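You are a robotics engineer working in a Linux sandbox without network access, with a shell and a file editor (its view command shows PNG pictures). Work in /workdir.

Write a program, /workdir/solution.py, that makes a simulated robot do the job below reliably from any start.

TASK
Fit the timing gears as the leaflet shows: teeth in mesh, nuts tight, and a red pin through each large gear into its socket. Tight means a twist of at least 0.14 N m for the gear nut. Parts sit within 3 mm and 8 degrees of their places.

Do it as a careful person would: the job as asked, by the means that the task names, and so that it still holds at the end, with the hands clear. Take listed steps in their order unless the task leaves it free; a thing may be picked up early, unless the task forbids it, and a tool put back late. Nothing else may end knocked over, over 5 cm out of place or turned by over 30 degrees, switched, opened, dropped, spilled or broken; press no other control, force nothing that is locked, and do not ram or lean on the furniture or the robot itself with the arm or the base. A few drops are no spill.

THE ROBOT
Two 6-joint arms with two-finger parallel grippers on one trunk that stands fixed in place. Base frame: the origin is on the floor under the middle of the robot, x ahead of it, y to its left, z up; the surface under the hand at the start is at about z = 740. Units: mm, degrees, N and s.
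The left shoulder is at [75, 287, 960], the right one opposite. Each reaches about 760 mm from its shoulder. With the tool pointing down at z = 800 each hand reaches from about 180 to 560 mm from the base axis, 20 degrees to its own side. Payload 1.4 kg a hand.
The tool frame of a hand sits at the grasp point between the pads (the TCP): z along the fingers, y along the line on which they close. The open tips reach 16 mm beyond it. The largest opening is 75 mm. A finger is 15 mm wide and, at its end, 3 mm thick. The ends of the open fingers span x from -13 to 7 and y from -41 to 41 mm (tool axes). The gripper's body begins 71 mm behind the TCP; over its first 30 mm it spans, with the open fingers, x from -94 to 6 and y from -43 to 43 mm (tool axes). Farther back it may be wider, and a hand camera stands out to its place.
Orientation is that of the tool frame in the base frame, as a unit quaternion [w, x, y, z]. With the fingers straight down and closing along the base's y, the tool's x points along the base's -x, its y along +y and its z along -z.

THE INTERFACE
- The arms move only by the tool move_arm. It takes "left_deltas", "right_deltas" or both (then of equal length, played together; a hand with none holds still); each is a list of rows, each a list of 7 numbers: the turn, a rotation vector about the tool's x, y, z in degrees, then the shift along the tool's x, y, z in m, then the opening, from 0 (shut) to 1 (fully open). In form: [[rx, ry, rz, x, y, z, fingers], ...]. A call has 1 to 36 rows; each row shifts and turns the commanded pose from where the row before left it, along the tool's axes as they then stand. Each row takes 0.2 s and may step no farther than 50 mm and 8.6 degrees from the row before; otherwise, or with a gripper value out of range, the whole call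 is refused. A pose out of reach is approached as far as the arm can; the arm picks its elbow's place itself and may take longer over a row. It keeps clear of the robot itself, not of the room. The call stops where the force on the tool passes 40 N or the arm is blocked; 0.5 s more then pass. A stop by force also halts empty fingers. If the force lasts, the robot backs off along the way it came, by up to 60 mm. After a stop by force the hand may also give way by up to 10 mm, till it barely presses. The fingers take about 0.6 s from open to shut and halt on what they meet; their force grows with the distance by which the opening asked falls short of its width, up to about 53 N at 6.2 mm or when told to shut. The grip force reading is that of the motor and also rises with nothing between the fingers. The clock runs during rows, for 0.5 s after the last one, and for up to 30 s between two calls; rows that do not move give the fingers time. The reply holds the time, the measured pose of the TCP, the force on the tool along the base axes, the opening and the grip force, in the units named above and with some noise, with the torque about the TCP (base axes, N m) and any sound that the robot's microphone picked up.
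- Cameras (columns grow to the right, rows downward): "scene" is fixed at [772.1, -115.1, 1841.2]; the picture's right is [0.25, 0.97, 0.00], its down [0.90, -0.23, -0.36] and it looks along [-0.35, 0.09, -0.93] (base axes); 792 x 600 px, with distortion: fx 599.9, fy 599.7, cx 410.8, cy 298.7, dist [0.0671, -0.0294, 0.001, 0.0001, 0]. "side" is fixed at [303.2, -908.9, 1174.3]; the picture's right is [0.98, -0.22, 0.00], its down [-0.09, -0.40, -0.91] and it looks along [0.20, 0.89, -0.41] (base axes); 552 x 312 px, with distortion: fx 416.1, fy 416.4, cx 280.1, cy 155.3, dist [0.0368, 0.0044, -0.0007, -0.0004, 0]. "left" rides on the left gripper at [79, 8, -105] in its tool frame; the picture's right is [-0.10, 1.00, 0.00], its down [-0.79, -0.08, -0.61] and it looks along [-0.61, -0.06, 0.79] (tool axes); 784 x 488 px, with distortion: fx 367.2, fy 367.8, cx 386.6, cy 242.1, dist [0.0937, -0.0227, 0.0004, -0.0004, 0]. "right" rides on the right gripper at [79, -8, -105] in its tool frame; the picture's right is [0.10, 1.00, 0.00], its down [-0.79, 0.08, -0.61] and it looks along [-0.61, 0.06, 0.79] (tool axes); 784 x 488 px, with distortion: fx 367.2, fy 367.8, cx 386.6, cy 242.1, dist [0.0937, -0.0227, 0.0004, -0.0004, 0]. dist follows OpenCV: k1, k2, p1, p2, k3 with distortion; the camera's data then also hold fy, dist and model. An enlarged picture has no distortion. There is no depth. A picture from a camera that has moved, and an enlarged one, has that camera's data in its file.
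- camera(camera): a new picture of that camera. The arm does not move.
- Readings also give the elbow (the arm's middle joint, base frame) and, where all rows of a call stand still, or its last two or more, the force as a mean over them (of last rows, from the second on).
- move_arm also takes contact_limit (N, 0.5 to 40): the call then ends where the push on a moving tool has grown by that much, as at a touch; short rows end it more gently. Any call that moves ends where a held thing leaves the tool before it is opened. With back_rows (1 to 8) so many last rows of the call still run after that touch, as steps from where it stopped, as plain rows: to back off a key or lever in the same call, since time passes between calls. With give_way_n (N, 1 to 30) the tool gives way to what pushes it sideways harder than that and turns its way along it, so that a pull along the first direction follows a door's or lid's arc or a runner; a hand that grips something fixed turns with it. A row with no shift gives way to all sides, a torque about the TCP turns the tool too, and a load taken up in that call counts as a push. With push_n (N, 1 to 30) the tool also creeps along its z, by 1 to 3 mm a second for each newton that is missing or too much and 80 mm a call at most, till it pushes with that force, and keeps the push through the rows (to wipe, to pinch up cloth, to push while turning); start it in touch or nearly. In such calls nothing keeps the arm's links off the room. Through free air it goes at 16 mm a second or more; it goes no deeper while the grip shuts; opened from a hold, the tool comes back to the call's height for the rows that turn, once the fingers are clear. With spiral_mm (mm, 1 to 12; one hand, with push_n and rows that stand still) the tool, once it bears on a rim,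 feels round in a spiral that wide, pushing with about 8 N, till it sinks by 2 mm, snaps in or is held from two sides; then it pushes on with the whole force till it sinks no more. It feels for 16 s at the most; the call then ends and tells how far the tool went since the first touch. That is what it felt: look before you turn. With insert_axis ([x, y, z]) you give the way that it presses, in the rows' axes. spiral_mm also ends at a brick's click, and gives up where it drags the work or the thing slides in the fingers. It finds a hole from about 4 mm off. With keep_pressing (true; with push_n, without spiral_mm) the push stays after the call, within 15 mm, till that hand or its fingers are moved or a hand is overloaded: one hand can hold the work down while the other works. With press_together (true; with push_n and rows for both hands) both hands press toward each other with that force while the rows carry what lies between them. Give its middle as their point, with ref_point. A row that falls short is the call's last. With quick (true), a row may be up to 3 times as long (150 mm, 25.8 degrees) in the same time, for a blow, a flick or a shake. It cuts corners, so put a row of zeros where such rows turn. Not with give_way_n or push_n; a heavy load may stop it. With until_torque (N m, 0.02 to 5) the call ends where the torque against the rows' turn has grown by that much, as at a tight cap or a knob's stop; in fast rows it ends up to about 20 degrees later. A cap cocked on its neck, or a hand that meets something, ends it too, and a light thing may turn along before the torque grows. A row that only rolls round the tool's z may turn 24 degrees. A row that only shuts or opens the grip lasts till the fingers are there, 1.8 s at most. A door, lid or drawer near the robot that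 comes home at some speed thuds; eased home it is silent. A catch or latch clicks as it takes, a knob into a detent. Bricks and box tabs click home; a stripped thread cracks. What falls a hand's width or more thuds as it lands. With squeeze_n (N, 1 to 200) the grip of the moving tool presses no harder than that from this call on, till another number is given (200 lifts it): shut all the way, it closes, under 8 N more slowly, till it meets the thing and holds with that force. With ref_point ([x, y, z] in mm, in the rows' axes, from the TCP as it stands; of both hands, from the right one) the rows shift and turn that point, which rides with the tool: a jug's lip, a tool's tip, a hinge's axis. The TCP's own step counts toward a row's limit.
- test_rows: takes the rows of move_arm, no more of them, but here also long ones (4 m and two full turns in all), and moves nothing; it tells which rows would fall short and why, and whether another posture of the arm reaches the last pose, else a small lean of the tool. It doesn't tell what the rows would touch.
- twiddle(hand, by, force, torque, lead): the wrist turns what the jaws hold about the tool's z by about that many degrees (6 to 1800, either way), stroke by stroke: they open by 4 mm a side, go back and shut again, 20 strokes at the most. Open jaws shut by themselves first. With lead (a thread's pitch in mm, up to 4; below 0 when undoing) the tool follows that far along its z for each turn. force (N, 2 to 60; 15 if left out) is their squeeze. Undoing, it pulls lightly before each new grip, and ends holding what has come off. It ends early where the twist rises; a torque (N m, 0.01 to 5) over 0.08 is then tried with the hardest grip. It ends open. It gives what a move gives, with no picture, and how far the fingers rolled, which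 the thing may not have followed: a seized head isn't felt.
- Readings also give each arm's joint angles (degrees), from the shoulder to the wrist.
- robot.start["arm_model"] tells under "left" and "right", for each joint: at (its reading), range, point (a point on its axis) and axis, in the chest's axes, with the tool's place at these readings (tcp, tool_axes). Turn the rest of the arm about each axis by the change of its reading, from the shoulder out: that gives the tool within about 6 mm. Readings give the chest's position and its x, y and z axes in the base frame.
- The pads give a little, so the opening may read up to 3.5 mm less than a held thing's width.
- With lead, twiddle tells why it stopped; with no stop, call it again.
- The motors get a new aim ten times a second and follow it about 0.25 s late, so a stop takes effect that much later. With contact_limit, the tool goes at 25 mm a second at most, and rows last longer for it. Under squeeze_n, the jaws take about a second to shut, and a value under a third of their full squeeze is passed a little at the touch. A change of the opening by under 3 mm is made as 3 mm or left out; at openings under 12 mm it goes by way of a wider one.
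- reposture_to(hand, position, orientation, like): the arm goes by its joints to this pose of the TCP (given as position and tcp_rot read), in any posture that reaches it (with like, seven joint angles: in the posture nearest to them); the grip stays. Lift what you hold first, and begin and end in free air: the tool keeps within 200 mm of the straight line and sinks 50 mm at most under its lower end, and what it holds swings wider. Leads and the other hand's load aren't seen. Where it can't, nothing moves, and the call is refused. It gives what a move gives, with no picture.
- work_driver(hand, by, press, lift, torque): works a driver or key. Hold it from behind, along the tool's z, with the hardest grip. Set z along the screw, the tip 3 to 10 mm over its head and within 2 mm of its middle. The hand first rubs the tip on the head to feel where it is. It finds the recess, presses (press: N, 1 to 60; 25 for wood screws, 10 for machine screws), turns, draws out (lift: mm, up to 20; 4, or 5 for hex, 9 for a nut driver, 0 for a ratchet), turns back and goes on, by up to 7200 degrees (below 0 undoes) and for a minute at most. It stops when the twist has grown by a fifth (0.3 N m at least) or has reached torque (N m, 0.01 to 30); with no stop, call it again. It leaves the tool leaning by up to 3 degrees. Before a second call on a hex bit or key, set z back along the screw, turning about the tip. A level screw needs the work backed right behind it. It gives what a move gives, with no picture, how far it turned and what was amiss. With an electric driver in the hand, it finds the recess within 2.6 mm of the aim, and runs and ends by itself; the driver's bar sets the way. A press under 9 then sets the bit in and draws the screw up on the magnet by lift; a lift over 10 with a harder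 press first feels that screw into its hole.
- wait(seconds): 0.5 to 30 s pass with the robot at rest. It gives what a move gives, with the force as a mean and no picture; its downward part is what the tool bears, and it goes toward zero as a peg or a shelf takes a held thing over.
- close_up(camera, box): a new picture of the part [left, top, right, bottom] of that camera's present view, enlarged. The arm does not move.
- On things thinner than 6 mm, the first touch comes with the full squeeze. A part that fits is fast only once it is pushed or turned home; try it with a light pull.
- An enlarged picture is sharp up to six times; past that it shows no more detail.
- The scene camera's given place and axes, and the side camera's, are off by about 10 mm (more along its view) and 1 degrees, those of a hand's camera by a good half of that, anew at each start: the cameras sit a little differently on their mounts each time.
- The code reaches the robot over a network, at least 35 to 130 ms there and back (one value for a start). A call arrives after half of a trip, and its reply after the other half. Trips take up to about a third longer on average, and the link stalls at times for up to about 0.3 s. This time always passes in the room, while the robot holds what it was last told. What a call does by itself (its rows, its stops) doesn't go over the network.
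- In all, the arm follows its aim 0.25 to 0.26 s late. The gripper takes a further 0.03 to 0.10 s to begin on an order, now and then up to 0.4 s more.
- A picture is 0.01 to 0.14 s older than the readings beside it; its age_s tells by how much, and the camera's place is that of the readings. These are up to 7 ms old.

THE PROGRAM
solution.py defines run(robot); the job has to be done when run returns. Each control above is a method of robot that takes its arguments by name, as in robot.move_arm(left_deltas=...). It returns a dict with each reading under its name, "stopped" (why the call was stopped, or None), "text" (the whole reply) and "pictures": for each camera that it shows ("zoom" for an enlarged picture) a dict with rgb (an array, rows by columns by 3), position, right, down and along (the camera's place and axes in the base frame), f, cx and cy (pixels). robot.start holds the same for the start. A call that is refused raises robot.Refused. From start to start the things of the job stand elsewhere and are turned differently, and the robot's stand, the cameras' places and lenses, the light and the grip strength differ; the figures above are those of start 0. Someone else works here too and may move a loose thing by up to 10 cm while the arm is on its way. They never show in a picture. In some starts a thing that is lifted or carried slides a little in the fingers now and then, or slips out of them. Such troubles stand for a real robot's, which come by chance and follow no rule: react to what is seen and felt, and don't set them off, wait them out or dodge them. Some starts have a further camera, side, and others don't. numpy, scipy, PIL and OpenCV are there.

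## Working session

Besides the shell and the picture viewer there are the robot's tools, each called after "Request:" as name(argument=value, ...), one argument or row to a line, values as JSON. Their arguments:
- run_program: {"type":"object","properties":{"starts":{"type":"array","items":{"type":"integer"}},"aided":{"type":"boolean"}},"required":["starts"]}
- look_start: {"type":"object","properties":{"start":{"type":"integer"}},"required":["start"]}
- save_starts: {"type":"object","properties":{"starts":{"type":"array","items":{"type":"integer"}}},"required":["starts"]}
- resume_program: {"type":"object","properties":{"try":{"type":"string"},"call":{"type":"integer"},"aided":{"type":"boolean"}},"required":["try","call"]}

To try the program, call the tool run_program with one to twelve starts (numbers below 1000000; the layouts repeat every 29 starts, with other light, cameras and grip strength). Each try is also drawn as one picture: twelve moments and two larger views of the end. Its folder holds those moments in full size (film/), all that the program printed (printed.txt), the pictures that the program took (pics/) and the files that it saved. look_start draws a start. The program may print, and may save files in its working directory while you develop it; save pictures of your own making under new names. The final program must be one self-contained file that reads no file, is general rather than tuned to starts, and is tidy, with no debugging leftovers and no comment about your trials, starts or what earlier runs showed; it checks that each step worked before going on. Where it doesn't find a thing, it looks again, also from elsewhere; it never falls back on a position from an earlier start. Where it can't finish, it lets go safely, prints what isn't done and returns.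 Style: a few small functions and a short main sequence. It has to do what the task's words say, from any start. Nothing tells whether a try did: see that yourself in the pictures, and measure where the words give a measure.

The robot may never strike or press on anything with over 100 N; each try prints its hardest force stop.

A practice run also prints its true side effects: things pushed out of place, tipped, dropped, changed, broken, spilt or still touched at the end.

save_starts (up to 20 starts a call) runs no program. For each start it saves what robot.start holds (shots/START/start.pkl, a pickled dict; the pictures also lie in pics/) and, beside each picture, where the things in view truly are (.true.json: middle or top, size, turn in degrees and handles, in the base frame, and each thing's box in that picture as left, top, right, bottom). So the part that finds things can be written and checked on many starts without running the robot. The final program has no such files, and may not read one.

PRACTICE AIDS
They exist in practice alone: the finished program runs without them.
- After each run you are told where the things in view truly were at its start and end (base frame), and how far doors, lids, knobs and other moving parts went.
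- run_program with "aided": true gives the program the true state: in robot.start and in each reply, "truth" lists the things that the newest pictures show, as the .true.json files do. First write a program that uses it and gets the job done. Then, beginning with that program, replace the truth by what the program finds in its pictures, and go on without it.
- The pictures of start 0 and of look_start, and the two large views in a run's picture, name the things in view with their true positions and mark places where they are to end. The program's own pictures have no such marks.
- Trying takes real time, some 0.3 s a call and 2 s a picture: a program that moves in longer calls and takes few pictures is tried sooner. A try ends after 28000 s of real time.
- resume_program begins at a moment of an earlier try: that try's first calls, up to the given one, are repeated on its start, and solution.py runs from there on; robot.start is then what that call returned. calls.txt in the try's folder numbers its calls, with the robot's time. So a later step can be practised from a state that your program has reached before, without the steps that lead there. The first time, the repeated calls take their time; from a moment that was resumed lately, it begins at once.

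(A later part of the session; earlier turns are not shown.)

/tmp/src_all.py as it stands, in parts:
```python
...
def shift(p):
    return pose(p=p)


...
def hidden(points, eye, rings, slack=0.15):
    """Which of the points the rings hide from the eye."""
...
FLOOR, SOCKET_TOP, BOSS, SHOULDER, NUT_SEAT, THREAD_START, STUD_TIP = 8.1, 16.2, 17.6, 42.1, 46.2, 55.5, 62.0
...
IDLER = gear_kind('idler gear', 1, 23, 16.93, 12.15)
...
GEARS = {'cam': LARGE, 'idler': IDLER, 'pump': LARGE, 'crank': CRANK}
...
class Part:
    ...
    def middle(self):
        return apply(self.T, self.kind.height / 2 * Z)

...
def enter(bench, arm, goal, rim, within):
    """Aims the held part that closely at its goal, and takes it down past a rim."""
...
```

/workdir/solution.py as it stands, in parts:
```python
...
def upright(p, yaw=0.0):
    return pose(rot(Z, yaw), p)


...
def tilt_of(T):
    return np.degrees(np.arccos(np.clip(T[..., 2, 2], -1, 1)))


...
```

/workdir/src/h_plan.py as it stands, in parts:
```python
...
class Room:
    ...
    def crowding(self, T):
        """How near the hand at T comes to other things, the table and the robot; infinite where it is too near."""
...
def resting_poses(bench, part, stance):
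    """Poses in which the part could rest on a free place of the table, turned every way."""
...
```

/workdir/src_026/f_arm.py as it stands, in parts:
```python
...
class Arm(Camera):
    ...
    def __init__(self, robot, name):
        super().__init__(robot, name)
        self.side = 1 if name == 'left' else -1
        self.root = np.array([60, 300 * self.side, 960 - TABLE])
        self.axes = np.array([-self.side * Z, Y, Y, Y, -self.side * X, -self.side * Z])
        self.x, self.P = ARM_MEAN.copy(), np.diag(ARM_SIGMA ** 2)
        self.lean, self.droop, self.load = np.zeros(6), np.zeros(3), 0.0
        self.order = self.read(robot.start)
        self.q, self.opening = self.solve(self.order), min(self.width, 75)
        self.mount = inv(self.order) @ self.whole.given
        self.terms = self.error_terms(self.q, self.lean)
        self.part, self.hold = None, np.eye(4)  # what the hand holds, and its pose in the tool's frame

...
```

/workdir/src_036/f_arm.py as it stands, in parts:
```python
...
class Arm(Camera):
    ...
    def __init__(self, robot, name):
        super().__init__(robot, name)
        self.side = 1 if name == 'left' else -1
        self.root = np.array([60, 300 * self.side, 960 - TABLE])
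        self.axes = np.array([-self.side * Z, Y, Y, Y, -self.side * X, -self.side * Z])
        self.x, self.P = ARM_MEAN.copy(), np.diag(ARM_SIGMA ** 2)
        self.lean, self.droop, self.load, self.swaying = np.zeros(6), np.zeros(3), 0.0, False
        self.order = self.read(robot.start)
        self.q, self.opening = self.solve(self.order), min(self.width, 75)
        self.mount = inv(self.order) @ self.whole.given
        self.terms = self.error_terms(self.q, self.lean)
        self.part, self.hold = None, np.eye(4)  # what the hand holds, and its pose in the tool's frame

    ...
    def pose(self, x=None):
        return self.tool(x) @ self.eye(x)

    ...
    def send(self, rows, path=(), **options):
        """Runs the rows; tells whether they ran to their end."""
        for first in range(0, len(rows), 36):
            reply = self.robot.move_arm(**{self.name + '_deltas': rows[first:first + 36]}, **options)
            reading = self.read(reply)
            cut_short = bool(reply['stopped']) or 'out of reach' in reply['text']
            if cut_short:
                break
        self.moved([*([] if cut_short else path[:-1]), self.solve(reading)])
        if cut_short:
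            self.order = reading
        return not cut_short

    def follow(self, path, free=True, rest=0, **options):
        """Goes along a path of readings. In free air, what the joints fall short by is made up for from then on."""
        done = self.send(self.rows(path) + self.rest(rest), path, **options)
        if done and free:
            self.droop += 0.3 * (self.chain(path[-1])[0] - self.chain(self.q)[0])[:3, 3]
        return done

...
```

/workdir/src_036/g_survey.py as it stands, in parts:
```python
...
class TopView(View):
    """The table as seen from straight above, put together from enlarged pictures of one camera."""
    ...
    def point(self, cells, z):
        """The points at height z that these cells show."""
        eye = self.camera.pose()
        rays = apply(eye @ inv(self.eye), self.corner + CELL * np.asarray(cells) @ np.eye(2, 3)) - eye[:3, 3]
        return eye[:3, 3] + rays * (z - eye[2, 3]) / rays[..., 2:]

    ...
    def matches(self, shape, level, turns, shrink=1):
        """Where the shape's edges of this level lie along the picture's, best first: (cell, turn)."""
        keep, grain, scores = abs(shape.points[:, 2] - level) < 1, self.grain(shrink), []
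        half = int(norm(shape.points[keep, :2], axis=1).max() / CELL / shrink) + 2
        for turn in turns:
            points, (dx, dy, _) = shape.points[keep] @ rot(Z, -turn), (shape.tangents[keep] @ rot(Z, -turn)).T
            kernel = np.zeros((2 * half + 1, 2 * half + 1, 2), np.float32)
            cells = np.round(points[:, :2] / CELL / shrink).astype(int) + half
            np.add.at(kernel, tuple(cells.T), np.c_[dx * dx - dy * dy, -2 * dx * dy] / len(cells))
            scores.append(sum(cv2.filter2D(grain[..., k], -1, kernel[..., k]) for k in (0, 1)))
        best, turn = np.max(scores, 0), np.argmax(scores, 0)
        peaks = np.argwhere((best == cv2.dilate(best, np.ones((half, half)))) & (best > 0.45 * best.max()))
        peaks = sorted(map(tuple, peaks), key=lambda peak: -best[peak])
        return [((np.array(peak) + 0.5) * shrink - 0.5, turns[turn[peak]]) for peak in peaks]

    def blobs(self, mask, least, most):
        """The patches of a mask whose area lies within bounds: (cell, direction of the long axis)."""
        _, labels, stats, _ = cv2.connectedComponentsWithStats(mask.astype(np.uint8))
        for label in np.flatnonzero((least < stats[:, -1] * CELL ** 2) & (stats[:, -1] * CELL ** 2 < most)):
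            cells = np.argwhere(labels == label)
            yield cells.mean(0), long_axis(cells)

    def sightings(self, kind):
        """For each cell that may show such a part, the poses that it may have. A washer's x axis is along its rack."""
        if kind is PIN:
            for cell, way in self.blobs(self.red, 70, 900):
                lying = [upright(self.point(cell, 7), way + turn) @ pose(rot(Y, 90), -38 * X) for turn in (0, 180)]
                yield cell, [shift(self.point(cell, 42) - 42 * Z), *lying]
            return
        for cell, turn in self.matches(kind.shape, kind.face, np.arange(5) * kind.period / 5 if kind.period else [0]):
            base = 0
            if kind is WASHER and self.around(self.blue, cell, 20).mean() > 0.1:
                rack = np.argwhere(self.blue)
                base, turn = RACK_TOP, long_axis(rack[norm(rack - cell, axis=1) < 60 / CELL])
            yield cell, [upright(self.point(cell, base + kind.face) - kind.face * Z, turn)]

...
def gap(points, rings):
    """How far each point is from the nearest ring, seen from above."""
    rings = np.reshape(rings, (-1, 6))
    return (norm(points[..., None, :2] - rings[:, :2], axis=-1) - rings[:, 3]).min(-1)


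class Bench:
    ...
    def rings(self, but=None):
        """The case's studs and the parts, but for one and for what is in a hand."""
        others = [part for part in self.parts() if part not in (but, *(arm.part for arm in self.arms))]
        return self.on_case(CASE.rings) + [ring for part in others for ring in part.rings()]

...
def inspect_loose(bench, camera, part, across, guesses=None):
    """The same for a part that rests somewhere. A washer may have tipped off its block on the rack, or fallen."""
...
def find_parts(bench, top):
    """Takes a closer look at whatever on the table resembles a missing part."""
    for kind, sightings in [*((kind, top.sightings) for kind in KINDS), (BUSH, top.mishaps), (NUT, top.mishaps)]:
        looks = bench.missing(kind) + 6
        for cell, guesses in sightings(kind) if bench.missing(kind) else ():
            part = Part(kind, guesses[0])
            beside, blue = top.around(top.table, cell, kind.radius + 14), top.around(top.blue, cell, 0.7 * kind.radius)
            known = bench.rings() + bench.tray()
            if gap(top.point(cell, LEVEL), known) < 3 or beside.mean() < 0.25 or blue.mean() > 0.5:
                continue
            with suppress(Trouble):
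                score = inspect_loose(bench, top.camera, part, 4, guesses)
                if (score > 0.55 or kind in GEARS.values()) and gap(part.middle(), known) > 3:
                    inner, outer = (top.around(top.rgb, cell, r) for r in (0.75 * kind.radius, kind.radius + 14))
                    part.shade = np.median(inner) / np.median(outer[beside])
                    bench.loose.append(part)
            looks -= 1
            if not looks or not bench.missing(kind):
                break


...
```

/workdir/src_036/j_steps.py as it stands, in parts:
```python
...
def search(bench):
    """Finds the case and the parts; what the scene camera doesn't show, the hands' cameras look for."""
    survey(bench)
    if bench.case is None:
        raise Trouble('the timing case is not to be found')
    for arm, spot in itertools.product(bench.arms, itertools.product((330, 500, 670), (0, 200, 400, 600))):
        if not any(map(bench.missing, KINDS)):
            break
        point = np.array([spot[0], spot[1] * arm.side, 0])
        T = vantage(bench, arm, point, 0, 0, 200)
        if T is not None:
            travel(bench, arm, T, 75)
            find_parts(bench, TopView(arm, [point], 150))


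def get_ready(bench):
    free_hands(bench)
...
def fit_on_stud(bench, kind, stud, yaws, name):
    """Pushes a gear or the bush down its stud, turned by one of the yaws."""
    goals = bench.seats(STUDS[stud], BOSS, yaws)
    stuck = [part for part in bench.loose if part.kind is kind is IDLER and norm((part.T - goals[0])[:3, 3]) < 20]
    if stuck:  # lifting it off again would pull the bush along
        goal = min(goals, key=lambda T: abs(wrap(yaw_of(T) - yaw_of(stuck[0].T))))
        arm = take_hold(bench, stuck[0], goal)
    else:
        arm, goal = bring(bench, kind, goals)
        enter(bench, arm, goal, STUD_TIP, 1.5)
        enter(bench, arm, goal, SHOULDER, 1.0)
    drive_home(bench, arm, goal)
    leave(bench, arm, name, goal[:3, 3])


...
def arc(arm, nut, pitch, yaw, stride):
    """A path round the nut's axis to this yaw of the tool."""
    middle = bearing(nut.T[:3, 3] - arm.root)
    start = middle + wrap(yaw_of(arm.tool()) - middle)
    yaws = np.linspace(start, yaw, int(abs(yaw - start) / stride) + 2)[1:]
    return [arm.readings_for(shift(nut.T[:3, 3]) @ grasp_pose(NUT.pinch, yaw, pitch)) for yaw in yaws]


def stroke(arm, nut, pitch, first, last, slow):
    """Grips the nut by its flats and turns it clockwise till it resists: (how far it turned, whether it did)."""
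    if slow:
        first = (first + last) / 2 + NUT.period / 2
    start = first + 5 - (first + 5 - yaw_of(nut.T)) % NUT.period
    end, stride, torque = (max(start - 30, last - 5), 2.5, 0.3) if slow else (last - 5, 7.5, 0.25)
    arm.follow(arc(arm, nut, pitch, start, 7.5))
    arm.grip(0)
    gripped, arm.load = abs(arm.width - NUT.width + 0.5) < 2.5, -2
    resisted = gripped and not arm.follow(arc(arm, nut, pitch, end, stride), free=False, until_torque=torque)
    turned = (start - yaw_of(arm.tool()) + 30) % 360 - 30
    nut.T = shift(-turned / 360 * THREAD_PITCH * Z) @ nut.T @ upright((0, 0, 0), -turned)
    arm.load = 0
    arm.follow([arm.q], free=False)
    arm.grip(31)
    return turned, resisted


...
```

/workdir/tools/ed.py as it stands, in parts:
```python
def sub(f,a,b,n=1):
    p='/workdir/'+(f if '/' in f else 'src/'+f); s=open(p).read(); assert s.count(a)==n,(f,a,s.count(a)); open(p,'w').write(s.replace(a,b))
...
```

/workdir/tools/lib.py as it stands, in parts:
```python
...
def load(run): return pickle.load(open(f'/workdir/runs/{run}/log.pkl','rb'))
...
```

```bash
cd /workdir; cat src/h_plan.py
```

```text
# ---------------------------------------------------------------- planning

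CARRY = 78.0  # the height at which what hangs lowest clears the studs and the standing pins
PITCHES = [-40, -25, -12, 0, 8, 16, 24, 30, 35, 40, 44, 48, 51, 53, 55, 57, 59, 61]
OPEN_TO_TAKE, OPEN_TO_LEAVE = 14, 7
BEAM = 150, 425, 95  # the upper front corner of the beam that bears the arms
PARK = np.array([-70.0, -25, 100, 70, 90, 0])


def grasp_pose(pinch, yaw, pitch):
    """The tool's pose with its fingertips at height pinch on the z axis."""
    R, lean = tool_turn(yaw, pitch), np.sin(np.radians(pitch))
    return pose(R, (pinch + (FINGER_FRONT - 3 * lean) * abs(lean)) * Z - R @ [3 * lean, 0, 16])


def grasps_for(kind, T, floor=0.0):
    """The tool poses, in its frame, that grip a part which lies at T over a floor, and what speaks against each."""
    if lies(T):
        level = inv(T) @ upright(apply(T, (kind.pinch + 2) * Z), bearing(T[:3, 2]))
        frames = [level @ pose(rot(X, lean)) @ shift(abs(lean) / 8 * Z) for lean in range(-20, 21, 5)]
        yaws, pinch, highest = (0, 180), -4.5, -2
    else:
        frames = [np.eye(4) if tilt_of(T) < 90 else pose(rot(X, 180), kind.height * Z)]
        yaws, pinch, highest = range(0, 360, 10), kind.pinch, max(kind.height - 3, 1)
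    grasps, faults = [], []
    for frame, yaw, pitch in itertools.product(frames, yaws, PITCHES):
        height = max(pinch, max(floor + 0.5, 2.4 * (pitch - 53)) - (T @ frame)[2, 3])  # keeps the camera off the table
        if height <= highest:
            grasps.append(frame @ grasp_pose(height, yaw, pitch))
            faults.append((np.degrees((T @ grasps[-1])[2, 1]) / 5) ** 2)
            if kind is NUT and tilt_of(T) < 60:  # it is gripped by its flats
                faults[-1] += min((wrap(yaw, NUT.period) / 5) ** 2, 16)
            if kind is WASHER and height < 0:  # the corners of the block under it would be pinched too
                faults[-1] += 20 * np.exp(-((abs(wrap(yaw, 180)) - 64) / 11) ** 2)
    return np.reshape(grasps, (-1, 4, 4)), np.array(faults)


def slant(grasps):
    """What speaks against pushing an upright part in with these grasps."""
    return np.minimum((180 - tilt_of(grasps)) / 26, 2.4) ** 4


def strain(arm, T):
    """How awkward tool poses are for the arm; infinite where its joints can't take them or the table is in the way."""
    q = arm.rough_readings(T)
    spare = np.minimum(q - LIMITS[0], LIMITS[1] - q).min(-1)
    bend = q[..., 2] - STRAIGHT + min(arm.x[ZERO][2], 0)
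    cost = (q[..., 5] / 60) ** 2 + ((q[..., 4] - 90) / 40) ** 2 + ((180 - tilt_of(T)) / 24) ** 2
    cost += 30 / np.maximum(spare, 3) + (42 / np.maximum(bend, 11)) ** 4
    lowest = (T[..., 2, :] @ HAND_PROFILE.T).min(-1)
    return np.where((spare < 3) | (bend < 11) | (lowest < -1), np.inf, cost)


def effort(arm, places, grasps):
    """The strain of coming straight down to a part at each of the places, with each of the grasps."""
    raised = places.copy()
    raised[..., 2, 3] = CARRY + 3
    return np.maximum(*(strain(arm, T[..., None, :, :] @ grasps) for T in (places, raised)))


def clear_of_body(arm, q):
    """How far the hand, at these readings, keeps from the robot's beam and from the arm's own base."""
    points = apply(arm.chain(q)[0], [(-36, 0, -40), (79, 0, -105), (0, 0, 0)]) * [1, arm.side, 1]
    return min(*norm(np.maximum(points - BEAM, 0), axis=1) - (88, 44, 43), norm(points[1] - (60, 300, 208)) - 100)


def route(arm, goal):
    """A path to these readings that doesn't sink on the way, and turns round the base with the hand drawn in."""
    ends = arm.q, goal
    floor = min(arm.lowest(arm.chain(q)[0]) for q in ends)
    drawn_in = min(ends, key=lambda q: norm(arm.chain(q)[0][:2, 3] - arm.root[:2]))
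    for postures in [drawn_in] * int(abs(goal[0] - arm.q[0]) > 10), [PARK]:
        stops = [arm.q, *(np.r_[q[0], posture[1:]] for posture in postures for q in ends), goal]
        poses = [arm.chain(q)[0] for a, b in zip(stops, stops[1:]) for q in arm.sweep(a, b)]
        path = [np.clip(arm.solve(shift(max(floor - arm.lowest(T), 0) * Z) @ T), *LIMITS) for T in poses]
        if min(clear_of_body(arm, q) for q in path) > 0:
            break
    return path


class Room:
    """The room round a hand at this opening, which may touch one part, and reach down beside a washer's block."""

    def __init__(self, bench, arm, opening, part=None):
        fingers = [np.linspace(block[:4], block[4:], 5).reshape(-1, 3) for block in finger_blocks(opening)]
        body = list(itertools.product(np.linspace(-94, 6, 6), np.linspace(-43, 43, 5), (-71, -101)))
        camera = apply(arm.mount, list(itertools.product((-12, 0, 12), (-12, 0, 12), (-23, -11, 1))))
        self.fingers = np.vstack(fingers + [(rim[::4] + rim[3::4]) / 2 for rim in fingers])
        self.arm, self.body = arm, np.vstack([body, camera])
        clutter = [ring for ring in bench.clutter if ring[5] > 16 or not part or part.kind is not WASHER]
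        self.rings = np.array(bench.rings(part) + bench.tray() + clutter)

    def crowding(self, T):
        """How near the hand at T comes to other things, the table and the robot; infinite where it is too near."""
        fingers, body, rings = apply(T, self.fingers), apply(T, self.body), self.rings
        points, room = np.vstack([fingers, body]), min(10, body[:, 2].min() + 4.5)
        if T[0, 3] < 400:
            readings = self.arm.rough_readings(np.array([T, shift(CARRY * Z) @ T]))
            room = min(room, *(clear_of_body(self.arm, q) for q in readings))
        near = (rings[:, 5] > points[:, 2].min() - 10) & (norm(rings[:, :2] - T[:2, 3], axis=1) < rings[:, 3] + 170)
        x, y, _, radius, _, top = rings[near].T
        beside = np.hypot(points[:, :1] - x, points[:, 1:2] - y) - radius
        room = np.maximum(beside, points[:, 2:] - top).min(initial=room)
        return np.inf if room < 1.5 or fingers[:, 2].min() < -1 else 20 / room - 2


def best_goal(bench, arm, part, grasps, goals, costs=0):
    """The best (cost, grasp, goal) to put a part down with, given what each goal and grasp cost beforehand."""
    room = Room(bench, arm, part.kind.width + OPEN_TO_LEAVE, part)
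    costs, best = costs + effort(arm, goals, grasps), (np.inf, None, None)
    ranks = np.unique(np.geomspace(1, np.isfinite(costs).sum() + 1.0, 4000).astype(int))[:-1] - 1
    for index in np.argsort(costs, None)[ranks]:  # all of the cheap ones, and a sample of the others
        goal, grasp = divmod(index, len(grasps))
        if costs[goal, grasp] >= best[0]:
            break
        cost = costs[goal, grasp] + room.crowding(goals[goal] @ grasps[grasp])
        if cost < best[0]:
            best = cost, grasps[grasp], goals[goal]
    return best


def grip_costs(bench, arm, part):
    """The grasps with which an arm can take a part, and what each of them costs."""
    grasps, faults = grasps_for(part.kind, part.T, part.T[2, 3] * (gap(part.middle(), bench.tray()) < 0))
    faults += bench.setbacks * np.random.default_rng(bench.setbacks).uniform(0, 3, len(faults))  # try another way
    costs, room = faults + effort(arm, part.T, grasps), Room(bench, arm, part.kind.width + OPEN_TO_TAKE, part)
    for k in np.flatnonzero(costs < np.inf):
        costs[k] += room.crowding(part.T @ grasps[k])
    return grasps[costs < np.inf], costs[costs < np.inf]


def best_move(bench, part, goals, later=None):
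    """The best (cost, grasp, goal, arm) to take a part to a goal with, given what each goal costs later on."""
    moves = []
    for arm in bench.arms:
        grasps, costs = grip_costs(bench, arm, part)
        moves.append((*best_goal(bench, arm, part, grasps, goals, costs + (slant(grasps) if later is None else later)),
                      arm))
    return min(moves, key=lambda move: move[0])


def stance_of(kind, T, raised=0):
    """The pose on the table's origin of a part that is held or lies like T, raised by an angle toward upright."""
    tilt = min([0, *kind.tilts], key=lambda tilt: abs(tilt - tilt_of(T)))
    return kind.stance(tilt - raised, -bearing(-T[2, :2])) if tilt else np.eye(4)


def resting_poses(bench, part, stance):
    """Poses in which the part could rest on a free place of the table, turned every way."""
    reach = max(part.kind.radius, part.kind.height / 2)
    free = (bench.places[:, 2] > reach + 20) & (gap(bench.places, bench.rings(part)) > reach + 30)
    places = bench.places[free & (norm(bench.places[:, :2] - (400, 0), np.inf, 1) < 400)]
    poses = [upright((x, y, 0), yaw) @ stance for x, y, _ in places for yaw in range(0, 360, 45)]
    return np.reshape(poses, (-1, 4, 4))


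def best_stop(bench, part, goals):
    """The best (cost, grasp, stop, arm) to take a part to a place on the table, on its way to one of the goals."""
    stance = stance_of(part.kind, part.T)
    stops, (grasps, faults) = resting_poses(bench, part, stance), grasps_for(part.kind, stance)
    faults += slant(grasps)
    later = [effort(arm, stops, grasps) + faults + effort(arm, goals, grasps).min(0) for arm in bench.arms]
    return best_move(bench, part, stops, np.min(later, (0, 2))[:, None] + 3)


def plan_move(bench, part, goals):
    """How to take a part to a goal, or first to a place from where that is easier: (arm, grasp, goal, direct)."""
    cost, grasp, goal, arm = best_move(bench, part, goals)
    if cost > 14:
        total, first_grasp, stop, first_arm = best_stop(bench, part, goals)
        if total < cost and best_move(bench, Part(part.kind, stop), goals)[0] <= cost - 6:
            return first_arm, first_grasp, stop, False
    if cost == np.inf:
        raise Trouble(f'no hand can take the {part.kind.name} to its place')
    return arm, grasp, goal, True


def reach_cost(bench, part):
    return min(grip_costs(bench, arm, part)[1].min(initial=np.inf) for arm in bench.arms)


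def plan_drawing(bench, part):
    """How to draw a part nearer that is too far off for a grip: (arm, the tool's pose from its middle, the way)."""
    middle = part.middle()
    arm = min(bench.arms, key=lambda arm: norm(middle - arm.root))
    if part.kind is PIN or norm(middle - arm.root) < 650 or reach_cost(bench, part) < 80 / (1 + bench.setbacks):
        return None
    room, outward, plans = Room(bench, arm, 0, part), bearing(middle - arm.root), []
    ways = [(way, veer) for veer in (0, -25, 25, -50, 50) for way in [polar(-40, outward + veer)]
            if gap(middle + np.linspace(way / 3, way, 3), room.rings).min() > part.kind.radius + 2]
    for way, veer in ways:
        later = min(reach_cost(bench, Part(part.kind, shift(way) @ part.T)), 100) / 4 + (veer / 25) ** 2
        for turn, pitch, roll in itertools.product((0, -20, 20), range(52, 73, 4), (-85, 85)):
            R = tool_turn(outward + turn, pitch) @ rot(Z, roll)
            corner = min((R @ (x, y, 16) for x in (FINGER[0][1], FINGER_FRONT) for y in (-3, 3)), key=lambda p: p[2])
            hook = pose(R, polar(part.kind.width / 2 + 4, outward + turn, middle[2] - 2) - corner)
            cost = strain(arm, shift(middle) @ hook) + later
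            if cost < np.inf:
                plans.append((cost + max(room.crowding(shift(middle + k * way) @ hook) for k in (0, 0.5, 1)), hook, way))
    cost, hook, way = min(plans, key=lambda plan: plan[0], default=(np.inf, None, None))
    return (arm, hook, way) if cost < np.inf else None


def plan_strokes(bench, nut):
    """How to turn a nut down its stud: (arm, pitch, first yaw, last yaw)."""
    ends = np.array([shift((*nut.T[:2, 3], z)) for z in (THREAD_START, NUT_SEAT)])
    plans = []
    for arm, pitch in itertools.product(bench.arms, range(0, 50, 5)):
        yaws, room = bearing(nut.T[:3, 3] - arm.root) + np.arange(-120, 121, 10), Room(bench, arm, 31, nut)
        grasps = np.array([grasp_pose(NUT.pinch, yaw, pitch) for yaw in yaws])
        costs = effort(arm, ends, grasps).max(0)
        for k in np.flatnonzero(costs < np.inf):
            costs[k] += room.crowding(ends[1] @ grasps[k])
        for steps, last in itertools.product((6, 12, 18), range(len(yaws))):
            if last + steps < len(yaws):
                first = last + steps
                plans.append((costs[last:first + 1].max() + 60 / steps, arm, pitch, yaws[first], yaws[last]))
    cost, *plan = min(plans, key=lambda plan: plan[0])
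    if cost == np.inf:
        raise Trouble('no hand can turn the nut')
    return plan


def vantage(bench, arm, point, turn, pitch, height):
    """A tool pose, with the fingertips at this height, from which the arm's camera sees a point; or None."""
    room = Room(bench, arm, 75)
    for pitch in range(pitch, 50, 5):
        R = tool_turn(bearing(point - arm.root) + turn, pitch)
        eye, ray = R @ arm.mount[:3, 3], R @ arm.mount[:3, :3] @ [0, -0.27, 1]
        T = pose(R, point + ray * (height - 16 * R[2, 2] + eye[2] - point[2]) / ray[2] - eye)
        if strain(arm, T) < 8 and room.crowding(T) < 0.1:
            return T
    return None
```

```bash
cd /workdir; cat src/i_skills.py
```

```text
# ---------------------------------------------------------------- moving and handling

def rise(arm):
    """Goes straight up to carrying height; tells whether it got there."""
    lack = CARRY - arm.lowest(arm.tool())
    return lack < 6 or arm.go(shift(lack * Z) @ arm.tool())


def swing(arm, goal):
    """Goes to these readings, above all that stands on the bench."""
    for _ in range(3):
        rise(arm)
        if arm.follow(route(arm, goal)):
            return
        check_grip(arm)
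    raise Trouble('the arm is held up')


def park(arm):
    if abs(arm.q - PARK).max() > 5:
        swing(arm, PARK)


def travel(bench, arm, T, opening=None):
    """Parks the other arm, and brings this one to T."""
    for other in bench.arms:
        if other is not arm:
            park(other)
    rise(arm)
    arm.opening = arm.opening if opening is None else opening
    swing(arm, arm.readings_for(T))


def hover(bench, arm, T, opening=None):
    """Brings the arm to carrying height straight above T."""
    travel(bench, arm, shift((CARRY + 2 - arm.lowest(T)) * Z) @ T, opening)


def see_case(bench, arm, at=(0, 0), radius=110):
    """Corrects what is known of the arm's pose by a look at the case."""
    view = arm.look(apply(bench.case, [0.6 * at[0], 0.6 * at[1], 25]), radius)
    for hull in arm.part.hulls() if arm.part else ():
        view.cover(apply(inv(arm.eye()) @ arm.hold, hull))
    return arm.locate(view, CASE, [bench.case], FIXED, bench.rings()[len(CASE.rings):])[0] >= GOOD_FIT


def calibrate(bench, arm):
    """Learns where the arm's camera sits from the fingers, and the joints' errors from views of the case."""
    for opening in (75, 30):
        arm.grip(opening)
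        view = arm.look(apply(arm.tool(), 5 * Z), 45)
        view.covered[:] = 0
        arm.locate(view, finger_outline(arm.width), [np.eye(4)], FIXED, held=True)
    good = 0
    for turn, pitch, height in (35, 15, 150), (-35, 15, 130), (0, 30, 110), (0, 5, 100), (15, 20, 170), (-15, 20, 170):
        T = vantage(bench, arm, bench.case[:3, 3] + 20 * Z, turn, pitch, height)
        if T is not None:
            travel(bench, arm, T, 75)
            good += see_case(bench, arm, radius=150)
        if good == 4:
            return
    if good < 2:
        raise Trouble(f"the {arm.name} hand's camera doesn't find the case")


def check_grip(arm):
    if arm.part and not -3.5 < arm.width - arm.part.kind.width < 3.8:
        raise Trouble(f'the {arm.part.kind.name} is not in the grip')


def see_held(bench, arm):
    """Looks how the part lies in the hand."""
    check_grip(arm)
    kind = arm.part.kind
    view = arm.look(apply(arm.held(), kind.height / 2 * Z), max(kind.radius, kind.height / 2) + 14)
    score, hold = arm.locate(view, kind.shape, [arm.hold], (1.5, 0.4, 1.5, 1, 2, 1), bench.rings(), held=True)
    if score < 0.7:
        guesses = kind.turns([arm.hold]) if kind is NUT else [arm.hold]
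        slid = arm.locate(view, kind.shape, guesses, (5, 1, 5, 2, 10, 2), bench.rings(), held=True)
        score, hold = slid if slid[0] > score + 0.1 else (score, hold)
    if score < GOOD_FIT:
        raise Trouble(f'the {kind.name} has shifted in the grip')
    arm.hold = hold


def grasp_part(bench, arm, part, grasp):
    """Comes down from above the part and shuts the fingers on it."""
    planned, middle = part.T @ grasp, part.middle()
    arm.go(shift((part.kind.height - part.kind.pinch + 8) * Z) @ planned)
    inspect_loose(bench, arm, part, 2)
    if lies(part.T):  # how it is rolled doesn't matter
        grasp = inv(part.T) @ shift(part.middle() - middle) @ planned
    arm.go(part.T @ grasp, 8)
    if arm.settle(part.T @ grasp, 1.2) > 4:
        raise Trouble(f"the fingers don't get round the {part.kind.name}")
    arm.grip(0, 4)
    arm.part, arm.hold = part, inv(grasp)
    if part.kind is NUT and tilt_of(part.T) < 60:
        arm.hold = arm.hold @ upright((0, 0, 0), wrap(yaw_of(grasp), NUT.period))
    check_grip(arm)


def draw_near(bench, part, arm, hook, way):
    """Lays the shut fingers over the far edge of a part's top, and draws it this way along the table."""
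    hover(bench, arm, shift(part.middle()) @ hook, 0)
    for across, height in (4, 25), (2, 8):
        inspect_loose(bench, arm, part, across)
        arm.settle(shift(part.middle() + height * Z) @ hook, 1.5)
    start = shift(part.middle() - 2 * Z) @ hook
    arm.load = -2 - 1.5 * part.kind.weight
    arm.follow(arm.line(arm.tool(), start, 3) + arm.line(start, shift(way) @ start, 3), free=False)
    arm.load = 0
    rise(arm)
    part.T = shift(way) @ part.T
    inspect_loose(bench, arm, part, 7)


def pick_up(bench, part, goals):
    """Lifts a part, for one of the goals or for a stop on the way there: (arm, goal, direct)."""
    for across in (4, 2):
        if plan := plan_drawing(bench, part):
            draw_near(bench, part, *plan)
        arm, grasp, goal, direct = plan_move(bench, part, goals)
        hover(bench, arm, part.T @ grasp, part.kind.width + OPEN_TO_TAKE)
        if tilt_of(arm.tool()) < 138:  # from up here the camera would look past the part
            arm.go(shift(48 * Z) @ part.T @ grasp)
        inspect_loose(bench, arm, part, across)
    grasp_part(bench, arm, part, grasp)
    arm.load = part.kind.weight
    if not rise(arm):
        check_grip(arm)
        let_go(arm)
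        raise Trouble(f'the {part.kind.name} is caught on something')
    check_grip(arm)
    with suppress(Trouble):
        see_held(bench, arm)
    return arm, goal, direct


def over(arm, goal, z):
    """The tool's pose with the held part at height z over its goal."""
    return shift((z - goal[2, 3]) * Z) @ goal @ inv(arm.hold)


def press(arm, poses, force=0.0):
    """Leads the tool through poses in which the held part may meet something, and bear on it with a force."""
    path, start, arm.load = [], arm.tool(), arm.part.kind.weight - force
    for T in poses:
        path, start = path + arm.line(start, T, 3, 2), T
    arm.follow(path, free=False, rest=1)
    check_grip(arm)


def let_go(arm):
    """Takes the load off, opens the fingers a little and rises."""
    if arm.part:
        arm.part.T = arm.held()
    arm.load = 0
    arm.follow([arm.q], free=False)
    arm.grip(min(arm.width + 1 + OPEN_TO_LEAVE, 75))
    arm.part = None
    rise(arm)


def set_down(bench, arm, goal):
    """Puts the held part down on the table."""
    part = arm.part
    hover(bench, arm, goal @ inv(arm.hold))
    with suppress(Trouble):
        see_held(bench, arm)
    arm.go(over(arm, goal, goal[2, 3] + 8))
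    press(arm, [over(arm, goal, goal[2, 3] - 1.5)], part.kind.weight + 0.5)
    let_go(arm)
    part.T = shift((part.T[:3, 3] - goal[:3, 3]) * [1, 1, 0]) @ goal


def carry(bench, part, goals):
    """Ends with the part in a hand, which can put it down at one of the goals: (arm, goal)."""
    for _ in range(4):
        arm, goal, direct = pick_up(bench, part, goals)
        if direct:
            return arm, goal
        set_down(bench, arm, goal)
    raise Trouble(f'the {part.kind.name} is out of reach')


def stand_up(bench, part):
    """Turns a part that has fallen over by a quarter turn toward upright."""
    stance = stance_of(part.kind, part.T, 85)
    spins = range(0, 360, 60) if tilt_of(part.T) > 150 else [0]
    goals = np.vstack([resting_poses(bench, part, stance @ upright((0, 0, 0), spin))[::len(spins) + 1] for spin in spins])
    arm, goal = carry(bench, part, goals)
    set_down(bench, arm, goal)
    inspect_loose(bench, arm, part, 5, part.kind.any_way(part.middle()))


def bring(bench, kind, goals):
    """Brings the nearest loose part of a kind, or the brighter large gear, above one of the goals: (arm, goal)."""
    parts = [part for part in bench.loose if part.kind is kind]
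    if not parts or kind is LARGE and bench.missing(kind):
        raise Trouble(f'the {kind.name} is not to be found')
    part = min(parts, key=lambda part: -part.shade if kind is LARGE else norm(part.T[:2, 3] - goals[0][:2, 3]))
    for _ in range(3):
        if kind is not PIN and tilt_of(part.T) > 60:
            stand_up(bench, part)
    arm, goal = carry(bench, part, goals)
    if effort(arm, goal, inv(arm.hold)[None])[0] > 25:
        cost, _, goal = best_goal(bench, arm, part, inv(arm.hold)[None], goals)
        if cost == np.inf:
            raise Trouble(f'the {kind.name} has shifted in the grip')
    hover(bench, arm, goal @ inv(arm.hold))
    see_held(bench, arm)
    see_case(bench, arm, apply(inv(bench.case), goal[:3, 3]))
    return arm, goal


def height_seen(bench, arm, goal):
    """The height of the held part, after a look at it and at the case."""
    see_held(bench, arm)
    see_case(bench, arm, apply(inv(bench.case), goal[:3, 3]))
    return arm.held()[2, 3]


def sink(bench, arm, goal, rim, radius):
    """Lowers the held part past a rim; if it comes to rest on it, rubs it round. Tells whether it has gone in."""
    steps = np.linspace(0, 1, 28)[1:]
    for spiral in [], polar(radius * np.sin(np.pi * steps), 1080 * steps):
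        if len(spiral):
            press(arm, [shift(offset) @ over(arm, goal, rim - 1.5) for offset in spiral], 1.5)
        press(arm, [over(arm, goal, rim - 7)])
        if arm.held()[2, 3] < rim - 5 or height_seen(bench, arm, goal) < rim - 3:
            return True
    return False


def enter(bench, arm, goal, rim, within):
    """Aims the held part that closely at its goal, and takes it down past a rim."""
    for radius in 2.5, 4, 6:
        arm.go(over(arm, goal, rim + 6), 8)
        height_seen(bench, arm, goal)
        if arm.settle(over(arm, goal, rim + 3), within) < 4 and sink(bench, arm, goal, rim, radius):
            return
    raise Trouble(f"the {arm.part.kind.name} doesn't go in")


def drive_home(bench, arm, goal):
    """Presses the held part home; where it sticks, rocks it and bears down harder.

    The tool is aimed only just ahead of the part, or the soft arm would push it over.
    """
    part, home = arm.part, goal[2, 3]
    for force, rock in (1, 0), (4, 6), (11, 3), (16, 3), (21, 3), (26, 5), (32, 7):
        before = np.inf
        while home + 0.5 < arm.held()[2, 3] < before - 2:
            before = arm.held()[2, 3]
            turned = [goal @ upright((0, 0, 0), turn) for turn in ((0, rock, -rock, 0) if rock else (0,))]
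            press(arm, [over(arm, T, max(before - 6, home - 1)) for T in turned], part.kind.weight + force)
        if force > 5:
            press(arm, [over(arm, goal, max(arm.held()[2, 3], home))], part.kind.weight + 2)
        with suppress(Trouble):
            if height_seen(bench, arm, goal) < home + 1.2:
                return
    let_go(arm)
    raise Trouble(f"the {part.kind.name} doesn't go home")


def take_hold(bench, part, goal):
    """Grips a part on its stud with the arm that can best move it to the goal."""
    cost, grasp, _, arm = best_move(bench, part, goal[None])
    if cost == np.inf:
        raise Trouble(f'no hand can get at the {part.kind.name}')
    hover(bench, arm, part.T @ grasp, part.kind.width + OPEN_TO_TAKE)
    grasp_part(bench, arm, part, grasp)
    return arm


def see_fitted(bench, arm, part):
    """Looks at a part on the case, and returns its pose in the case's frame."""
    see_case(bench, arm, apply(inv(bench.case), part.T[:3, 3]))
    inspect(bench, arm, part, (1 if part.kind is WASHER else 0.4, 2.5, 1))
    return inv(bench.case) @ part.T


def sits(bench, arm, part, seat, leeway):
    """Whether the part is on its seat, as seen from here or else from other places."""
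    for turn in None, 25, -25:
        T = turn and vantage(bench, arm, seat, turn, 5, 100)
        if T is not None:
            travel(bench, arm, T, 75)
        part.T = upright(seat, yaw_of(part.T))
        with suppress(Trouble):
            see_fitted(bench, arm, part)
            if norm(part.T[:3, 3] - seat) < leeway and tilt_of(part.T) < 5:
                part.T = upright((*seat[:2], part.T[2, 3]), yaw_of(part.T))
                return True
    return False


def leave(bench, arm, name, seat, leeway=1.5):
    """Lets go of the part and makes sure that it sits on its seat."""
    part = arm.part
    let_go(arm)
    if not sits(bench, arm, part, seat, leeway):
        raise Trouble(f"the {part.kind.name} doesn't sit in its place")
    bench.loose.remove(part)
    bench.fitted[name] = part


def put_aside(bench, arm):
    """Puts the held part on a free place of the table; from a little above it where the fingers are in the way."""
    rise(arm)
    places = resting_poses(bench, arm.part, stance_of(arm.part.kind, arm.held()))
    for drop in 0, 4, 12:
        cost, _, goal = best_goal(bench, arm, arm.part, inv(arm.hold)[None], shift(drop * Z) @ places)
        if cost < np.inf:
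            return set_down(bench, arm, goal)


def free_hands(bench):
    """Puts down what the hands hold, opens them and parks the arms."""
    for arm in bench.arms:
        arm.load = 0
        if arm.part in bench.loose and arm.width > 5:
            with suppress(Trouble):
                put_aside(bench, arm)
        if arm.opening == 0:
            let_go(arm)
        park(arm)
```

```bash
cd /workdir/tools; cat > /tmp/e1.py <<'EOF'
from ed import *
sub('g_survey.py', """                score = inspect_loose(bench, top.camera, part, 4, guesses)
                if (score > 0.55 or kind in GEARS.values()) and gap(part.middle(), known) > 3:
""", """                clear = inspect_loose(bench, top.camera, part, 4, guesses) > 0.55 or kind in GEARS.values()
                behind = hidden(part.middle()[None], top.camera.pose()[:3, 3], np.array(bench.rings()))[0]
                if clear and not behind and gap(part.middle(), known) > 3:
""")
sub('g_survey.py', "(best > 0.45 * best.max())", "(best > 0.3 * best.max())")
sub('g_survey.py', "self.blobs(self.red, 70, 900)", "self.blobs(self.red, 70, 2500)")
sub('g_survey.py', "shift(self.point(cell, 42) - 42 * Z)", "shift(self.point(cell, 39) - 39 * Z)")
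sub('j_steps.py', """            find_parts(bench, TopView(arm, [point], 150))
""", """            find_parts(bench, TopView(arm, [point], 150))
    known = bench.rings()
    bench.clutter = [ring for ring in bench.clutter if gap(np.array(ring), known) > 10]
""")
sub('j_steps.py', "enter(bench, arm, goal, SHOULDER, 1.0)", "enter(bench, arm, goal, SHOULDER + 1.2 * (kind is IDLER), 1.0)")
sub('f_arm.py', """            cut_short = bool(reply['stopped']) or 'out of reach' in reply['text']
""", """            self.stopped = str(reply['stopped'] or '')
            cut_short = bool(self.stopped) or 'out of reach' in reply['text']
""")
sub('f_arm.py', """        self.lean, self.droop, self.load, self.swaying = np.zeros(6), np.zeros(3), 0.0, False
""", """        self.lean, self.droop, self.load = np.zeros(6), np.zeros(3), 0.0
        self.swaying, self.stopped = False, ''
""")
sub('j_steps.py', """    resisted = gripped and not arm.follow(arc(arm, nut, pitch, end, stride), free=False, until_torque=torque)
""", """    if gripped:
        arm.follow(arc(arm, nut, pitch, end, stride), free=False, until_torque=torque)
    resisted = gripped and 'torque' in arm.stopped
""")
EOF
PYTHONPATH=. python3 /tmp/e1.py; cd ..; ls runs | tail -15; python3 - <<'EOF'
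import pickle,glob,collections
c=collections.Counter()
for d in sorted(glob.glob('/workdir/runs/036*'))[:12]:
    try: s,L=pickle.load(open(d+'/log.pkl','rb'))
    except Exception as e: print(d,e); continue
    for n,_,k,r,t in L:
        if r.get('stopped'): c[str(r['stopped'])[:100]]+=1
for k,v in c.most_common(12): print(v,k)
EOF
awk 'length>120{print FILENAME": "FNR": "length}' src/*.py
```

```text
035_start12
035_start3
035_start9
036_start29
036_start32
036_start33
036_start37
036_start38
036_start40
036_start41
036_start42
036_start43
036_start44
036_start45
036_start48
19 stopped in row 4 (right hand): the torque grew by the amount asked; the commanded pose is now the me
14 stopped in row 4 (left hand): the torque grew by the amount asked; the commanded pose is now the mea
12 stopped in row 3 (right hand): the torque grew by the amount asked; the commanded pose is now the me
10 stopped in row 3 (left hand): the torque grew by the amount asked; the commanded pose is now the mea
8 stopped in row 7 (right hand): the torque grew by the amount asked; the commanded pose is now the me
7 stopped in row 6 (right hand): the torque grew by the amount asked; the commanded pose is now the me
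5 stopped in row 5 (right hand): the torque grew by the amount asked; the commanded pose is now the me
3 stopped in row 6 (left hand): the torque grew by the amount asked; the commanded pose is now the mea
2 stopped in row 19 (left hand): the torque grew by the amount asked; the commanded pose is now the me
2 stopped in row 5 (left hand): the torque grew by the amount asked; the commanded pose is now the mea
2 stopped in row 8 (right hand): the torque grew by the amount asked; the commanded pose is now the me
2 stopped in row 8 (left hand): the torque grew by the amount asked; the commanded pose is now the mea
src/h_plan.py: 201: 121
src/i_skills.py: 193: 122
```

```bash
cd /workdir/tools; cat > /tmp/e2.py <<'EOF'
from ed import *
sub('h_plan.py', """                plans.append((cost + max(room.crowding(shift(middle + k * way) @ hook) for k in (0, 0.5, 1)), hook, way))
""", """                cost += max(room.crowding(shift(middle + k * way) @ hook) for k in (0, 0.5, 1))
                plans.append((cost, hook, way))
""")
sub('i_skills.py', """    spins = range(0, 360, 60) if tilt_of(part.T) > 150 else [0]
    goals = np.vstack([resting_poses(bench, part, stance @ upright((0, 0, 0), spin))[::len(spins) + 1] for spin in spins])
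""", """    stances = [stance @ upright((0, 0, 0), spin) for spin in (range(0, 360, 60) if tilt_of(part.T) > 150 else [0])]
    goals = np.vstack([resting_poses(bench, part, stance)[::len(stances) + 1] for stance in stances])
""")
EOF
PYTHONPATH=. python3 /tmp/e2.py; cd ..; echo 'LAST=1' > dev/res.py; tools/build.sh z wrap.py res.py; tail -3 solution.py; cat tools/lg.sh; cat tools/tv.py; cat tools/study.py | head -50
```

```text
    except Exception: say(traceback.format_exc()); print(traceback.format_exc()[-500:])
    finally: pickle.dump((robot.start, LOG), open('log.pkl', 'wb'))
LAST=1
#!/bin/bash
awk -F'[][ ]' -v a=$2 -v b=$3 '$2>=a && $2<=b' /workdir/runs/$1/log.txt | cut -c1-${4:-170}
from st import *
from replay import Replay
def topview(run,k,last):
    """top view from the 8 pictures that end at call `last`"""
    b=thaw(run,k); R=Replay(run); _,LOG=load(run)
    idx=[i for i in range(last-40,last) if LOG[i][0]=='close_up' and LOG[i][2]['camera']=='scene' and LOG[i][2]['box'][2]-LOG[i][2]['box'][0]>230][:8]
    it=iter(idx); b.scene.look=lambda *a: View(R.picture(next(it)))
    return b,TopView(b.scene,[(x,y,0) for x in (340,640) for y in (-480,-160,160,480)],200),R,idx
if __name__=='__main__':
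  ims=[]
  for run,k,last in ('029_start28',1,113),('029_start2',11,708),('029_start23',12,960):
    b,top,R,idx=topview(run,k,last); print(idx)
    other=top.seen&~top.table&~top.blue&~top.red
    im=top.rgb.copy(); im[other]=im[other]//2+np.array([127,0,127],np.uint8); ims.append(im)
  sheet(ims,1,1100)
from lib import *
from replay import Replay
exec(open('/workdir/dev/wrap.py').read().split('def freeze')[1].join(['def freeze','']).split('_attempt = attempt')[0])
class Study:
    def __init__(s,run,off=0):
        s.R=Replay(run); s.off=off; s.snaps=pickle.load(open(f'/tmp/rp_{run}/snap.pkl','rb'))
    def at(s,n,k=0):
        import copy
        rec=[r for r in s.snaps if r['n']==n][k]; b=Bench(s.R); thaw(b,copy.deepcopy(rec['S'])); cam=next(c for c in (b.scene,*b.arms) if c.name==rec['cam'])
        v=View(s.R.picture(n-1-s.off)); v.covered=np.unpackbits(rec['covered'])[:v.covered.size].reshape(v.covered.shape)
        return b,cam,v,rec
```

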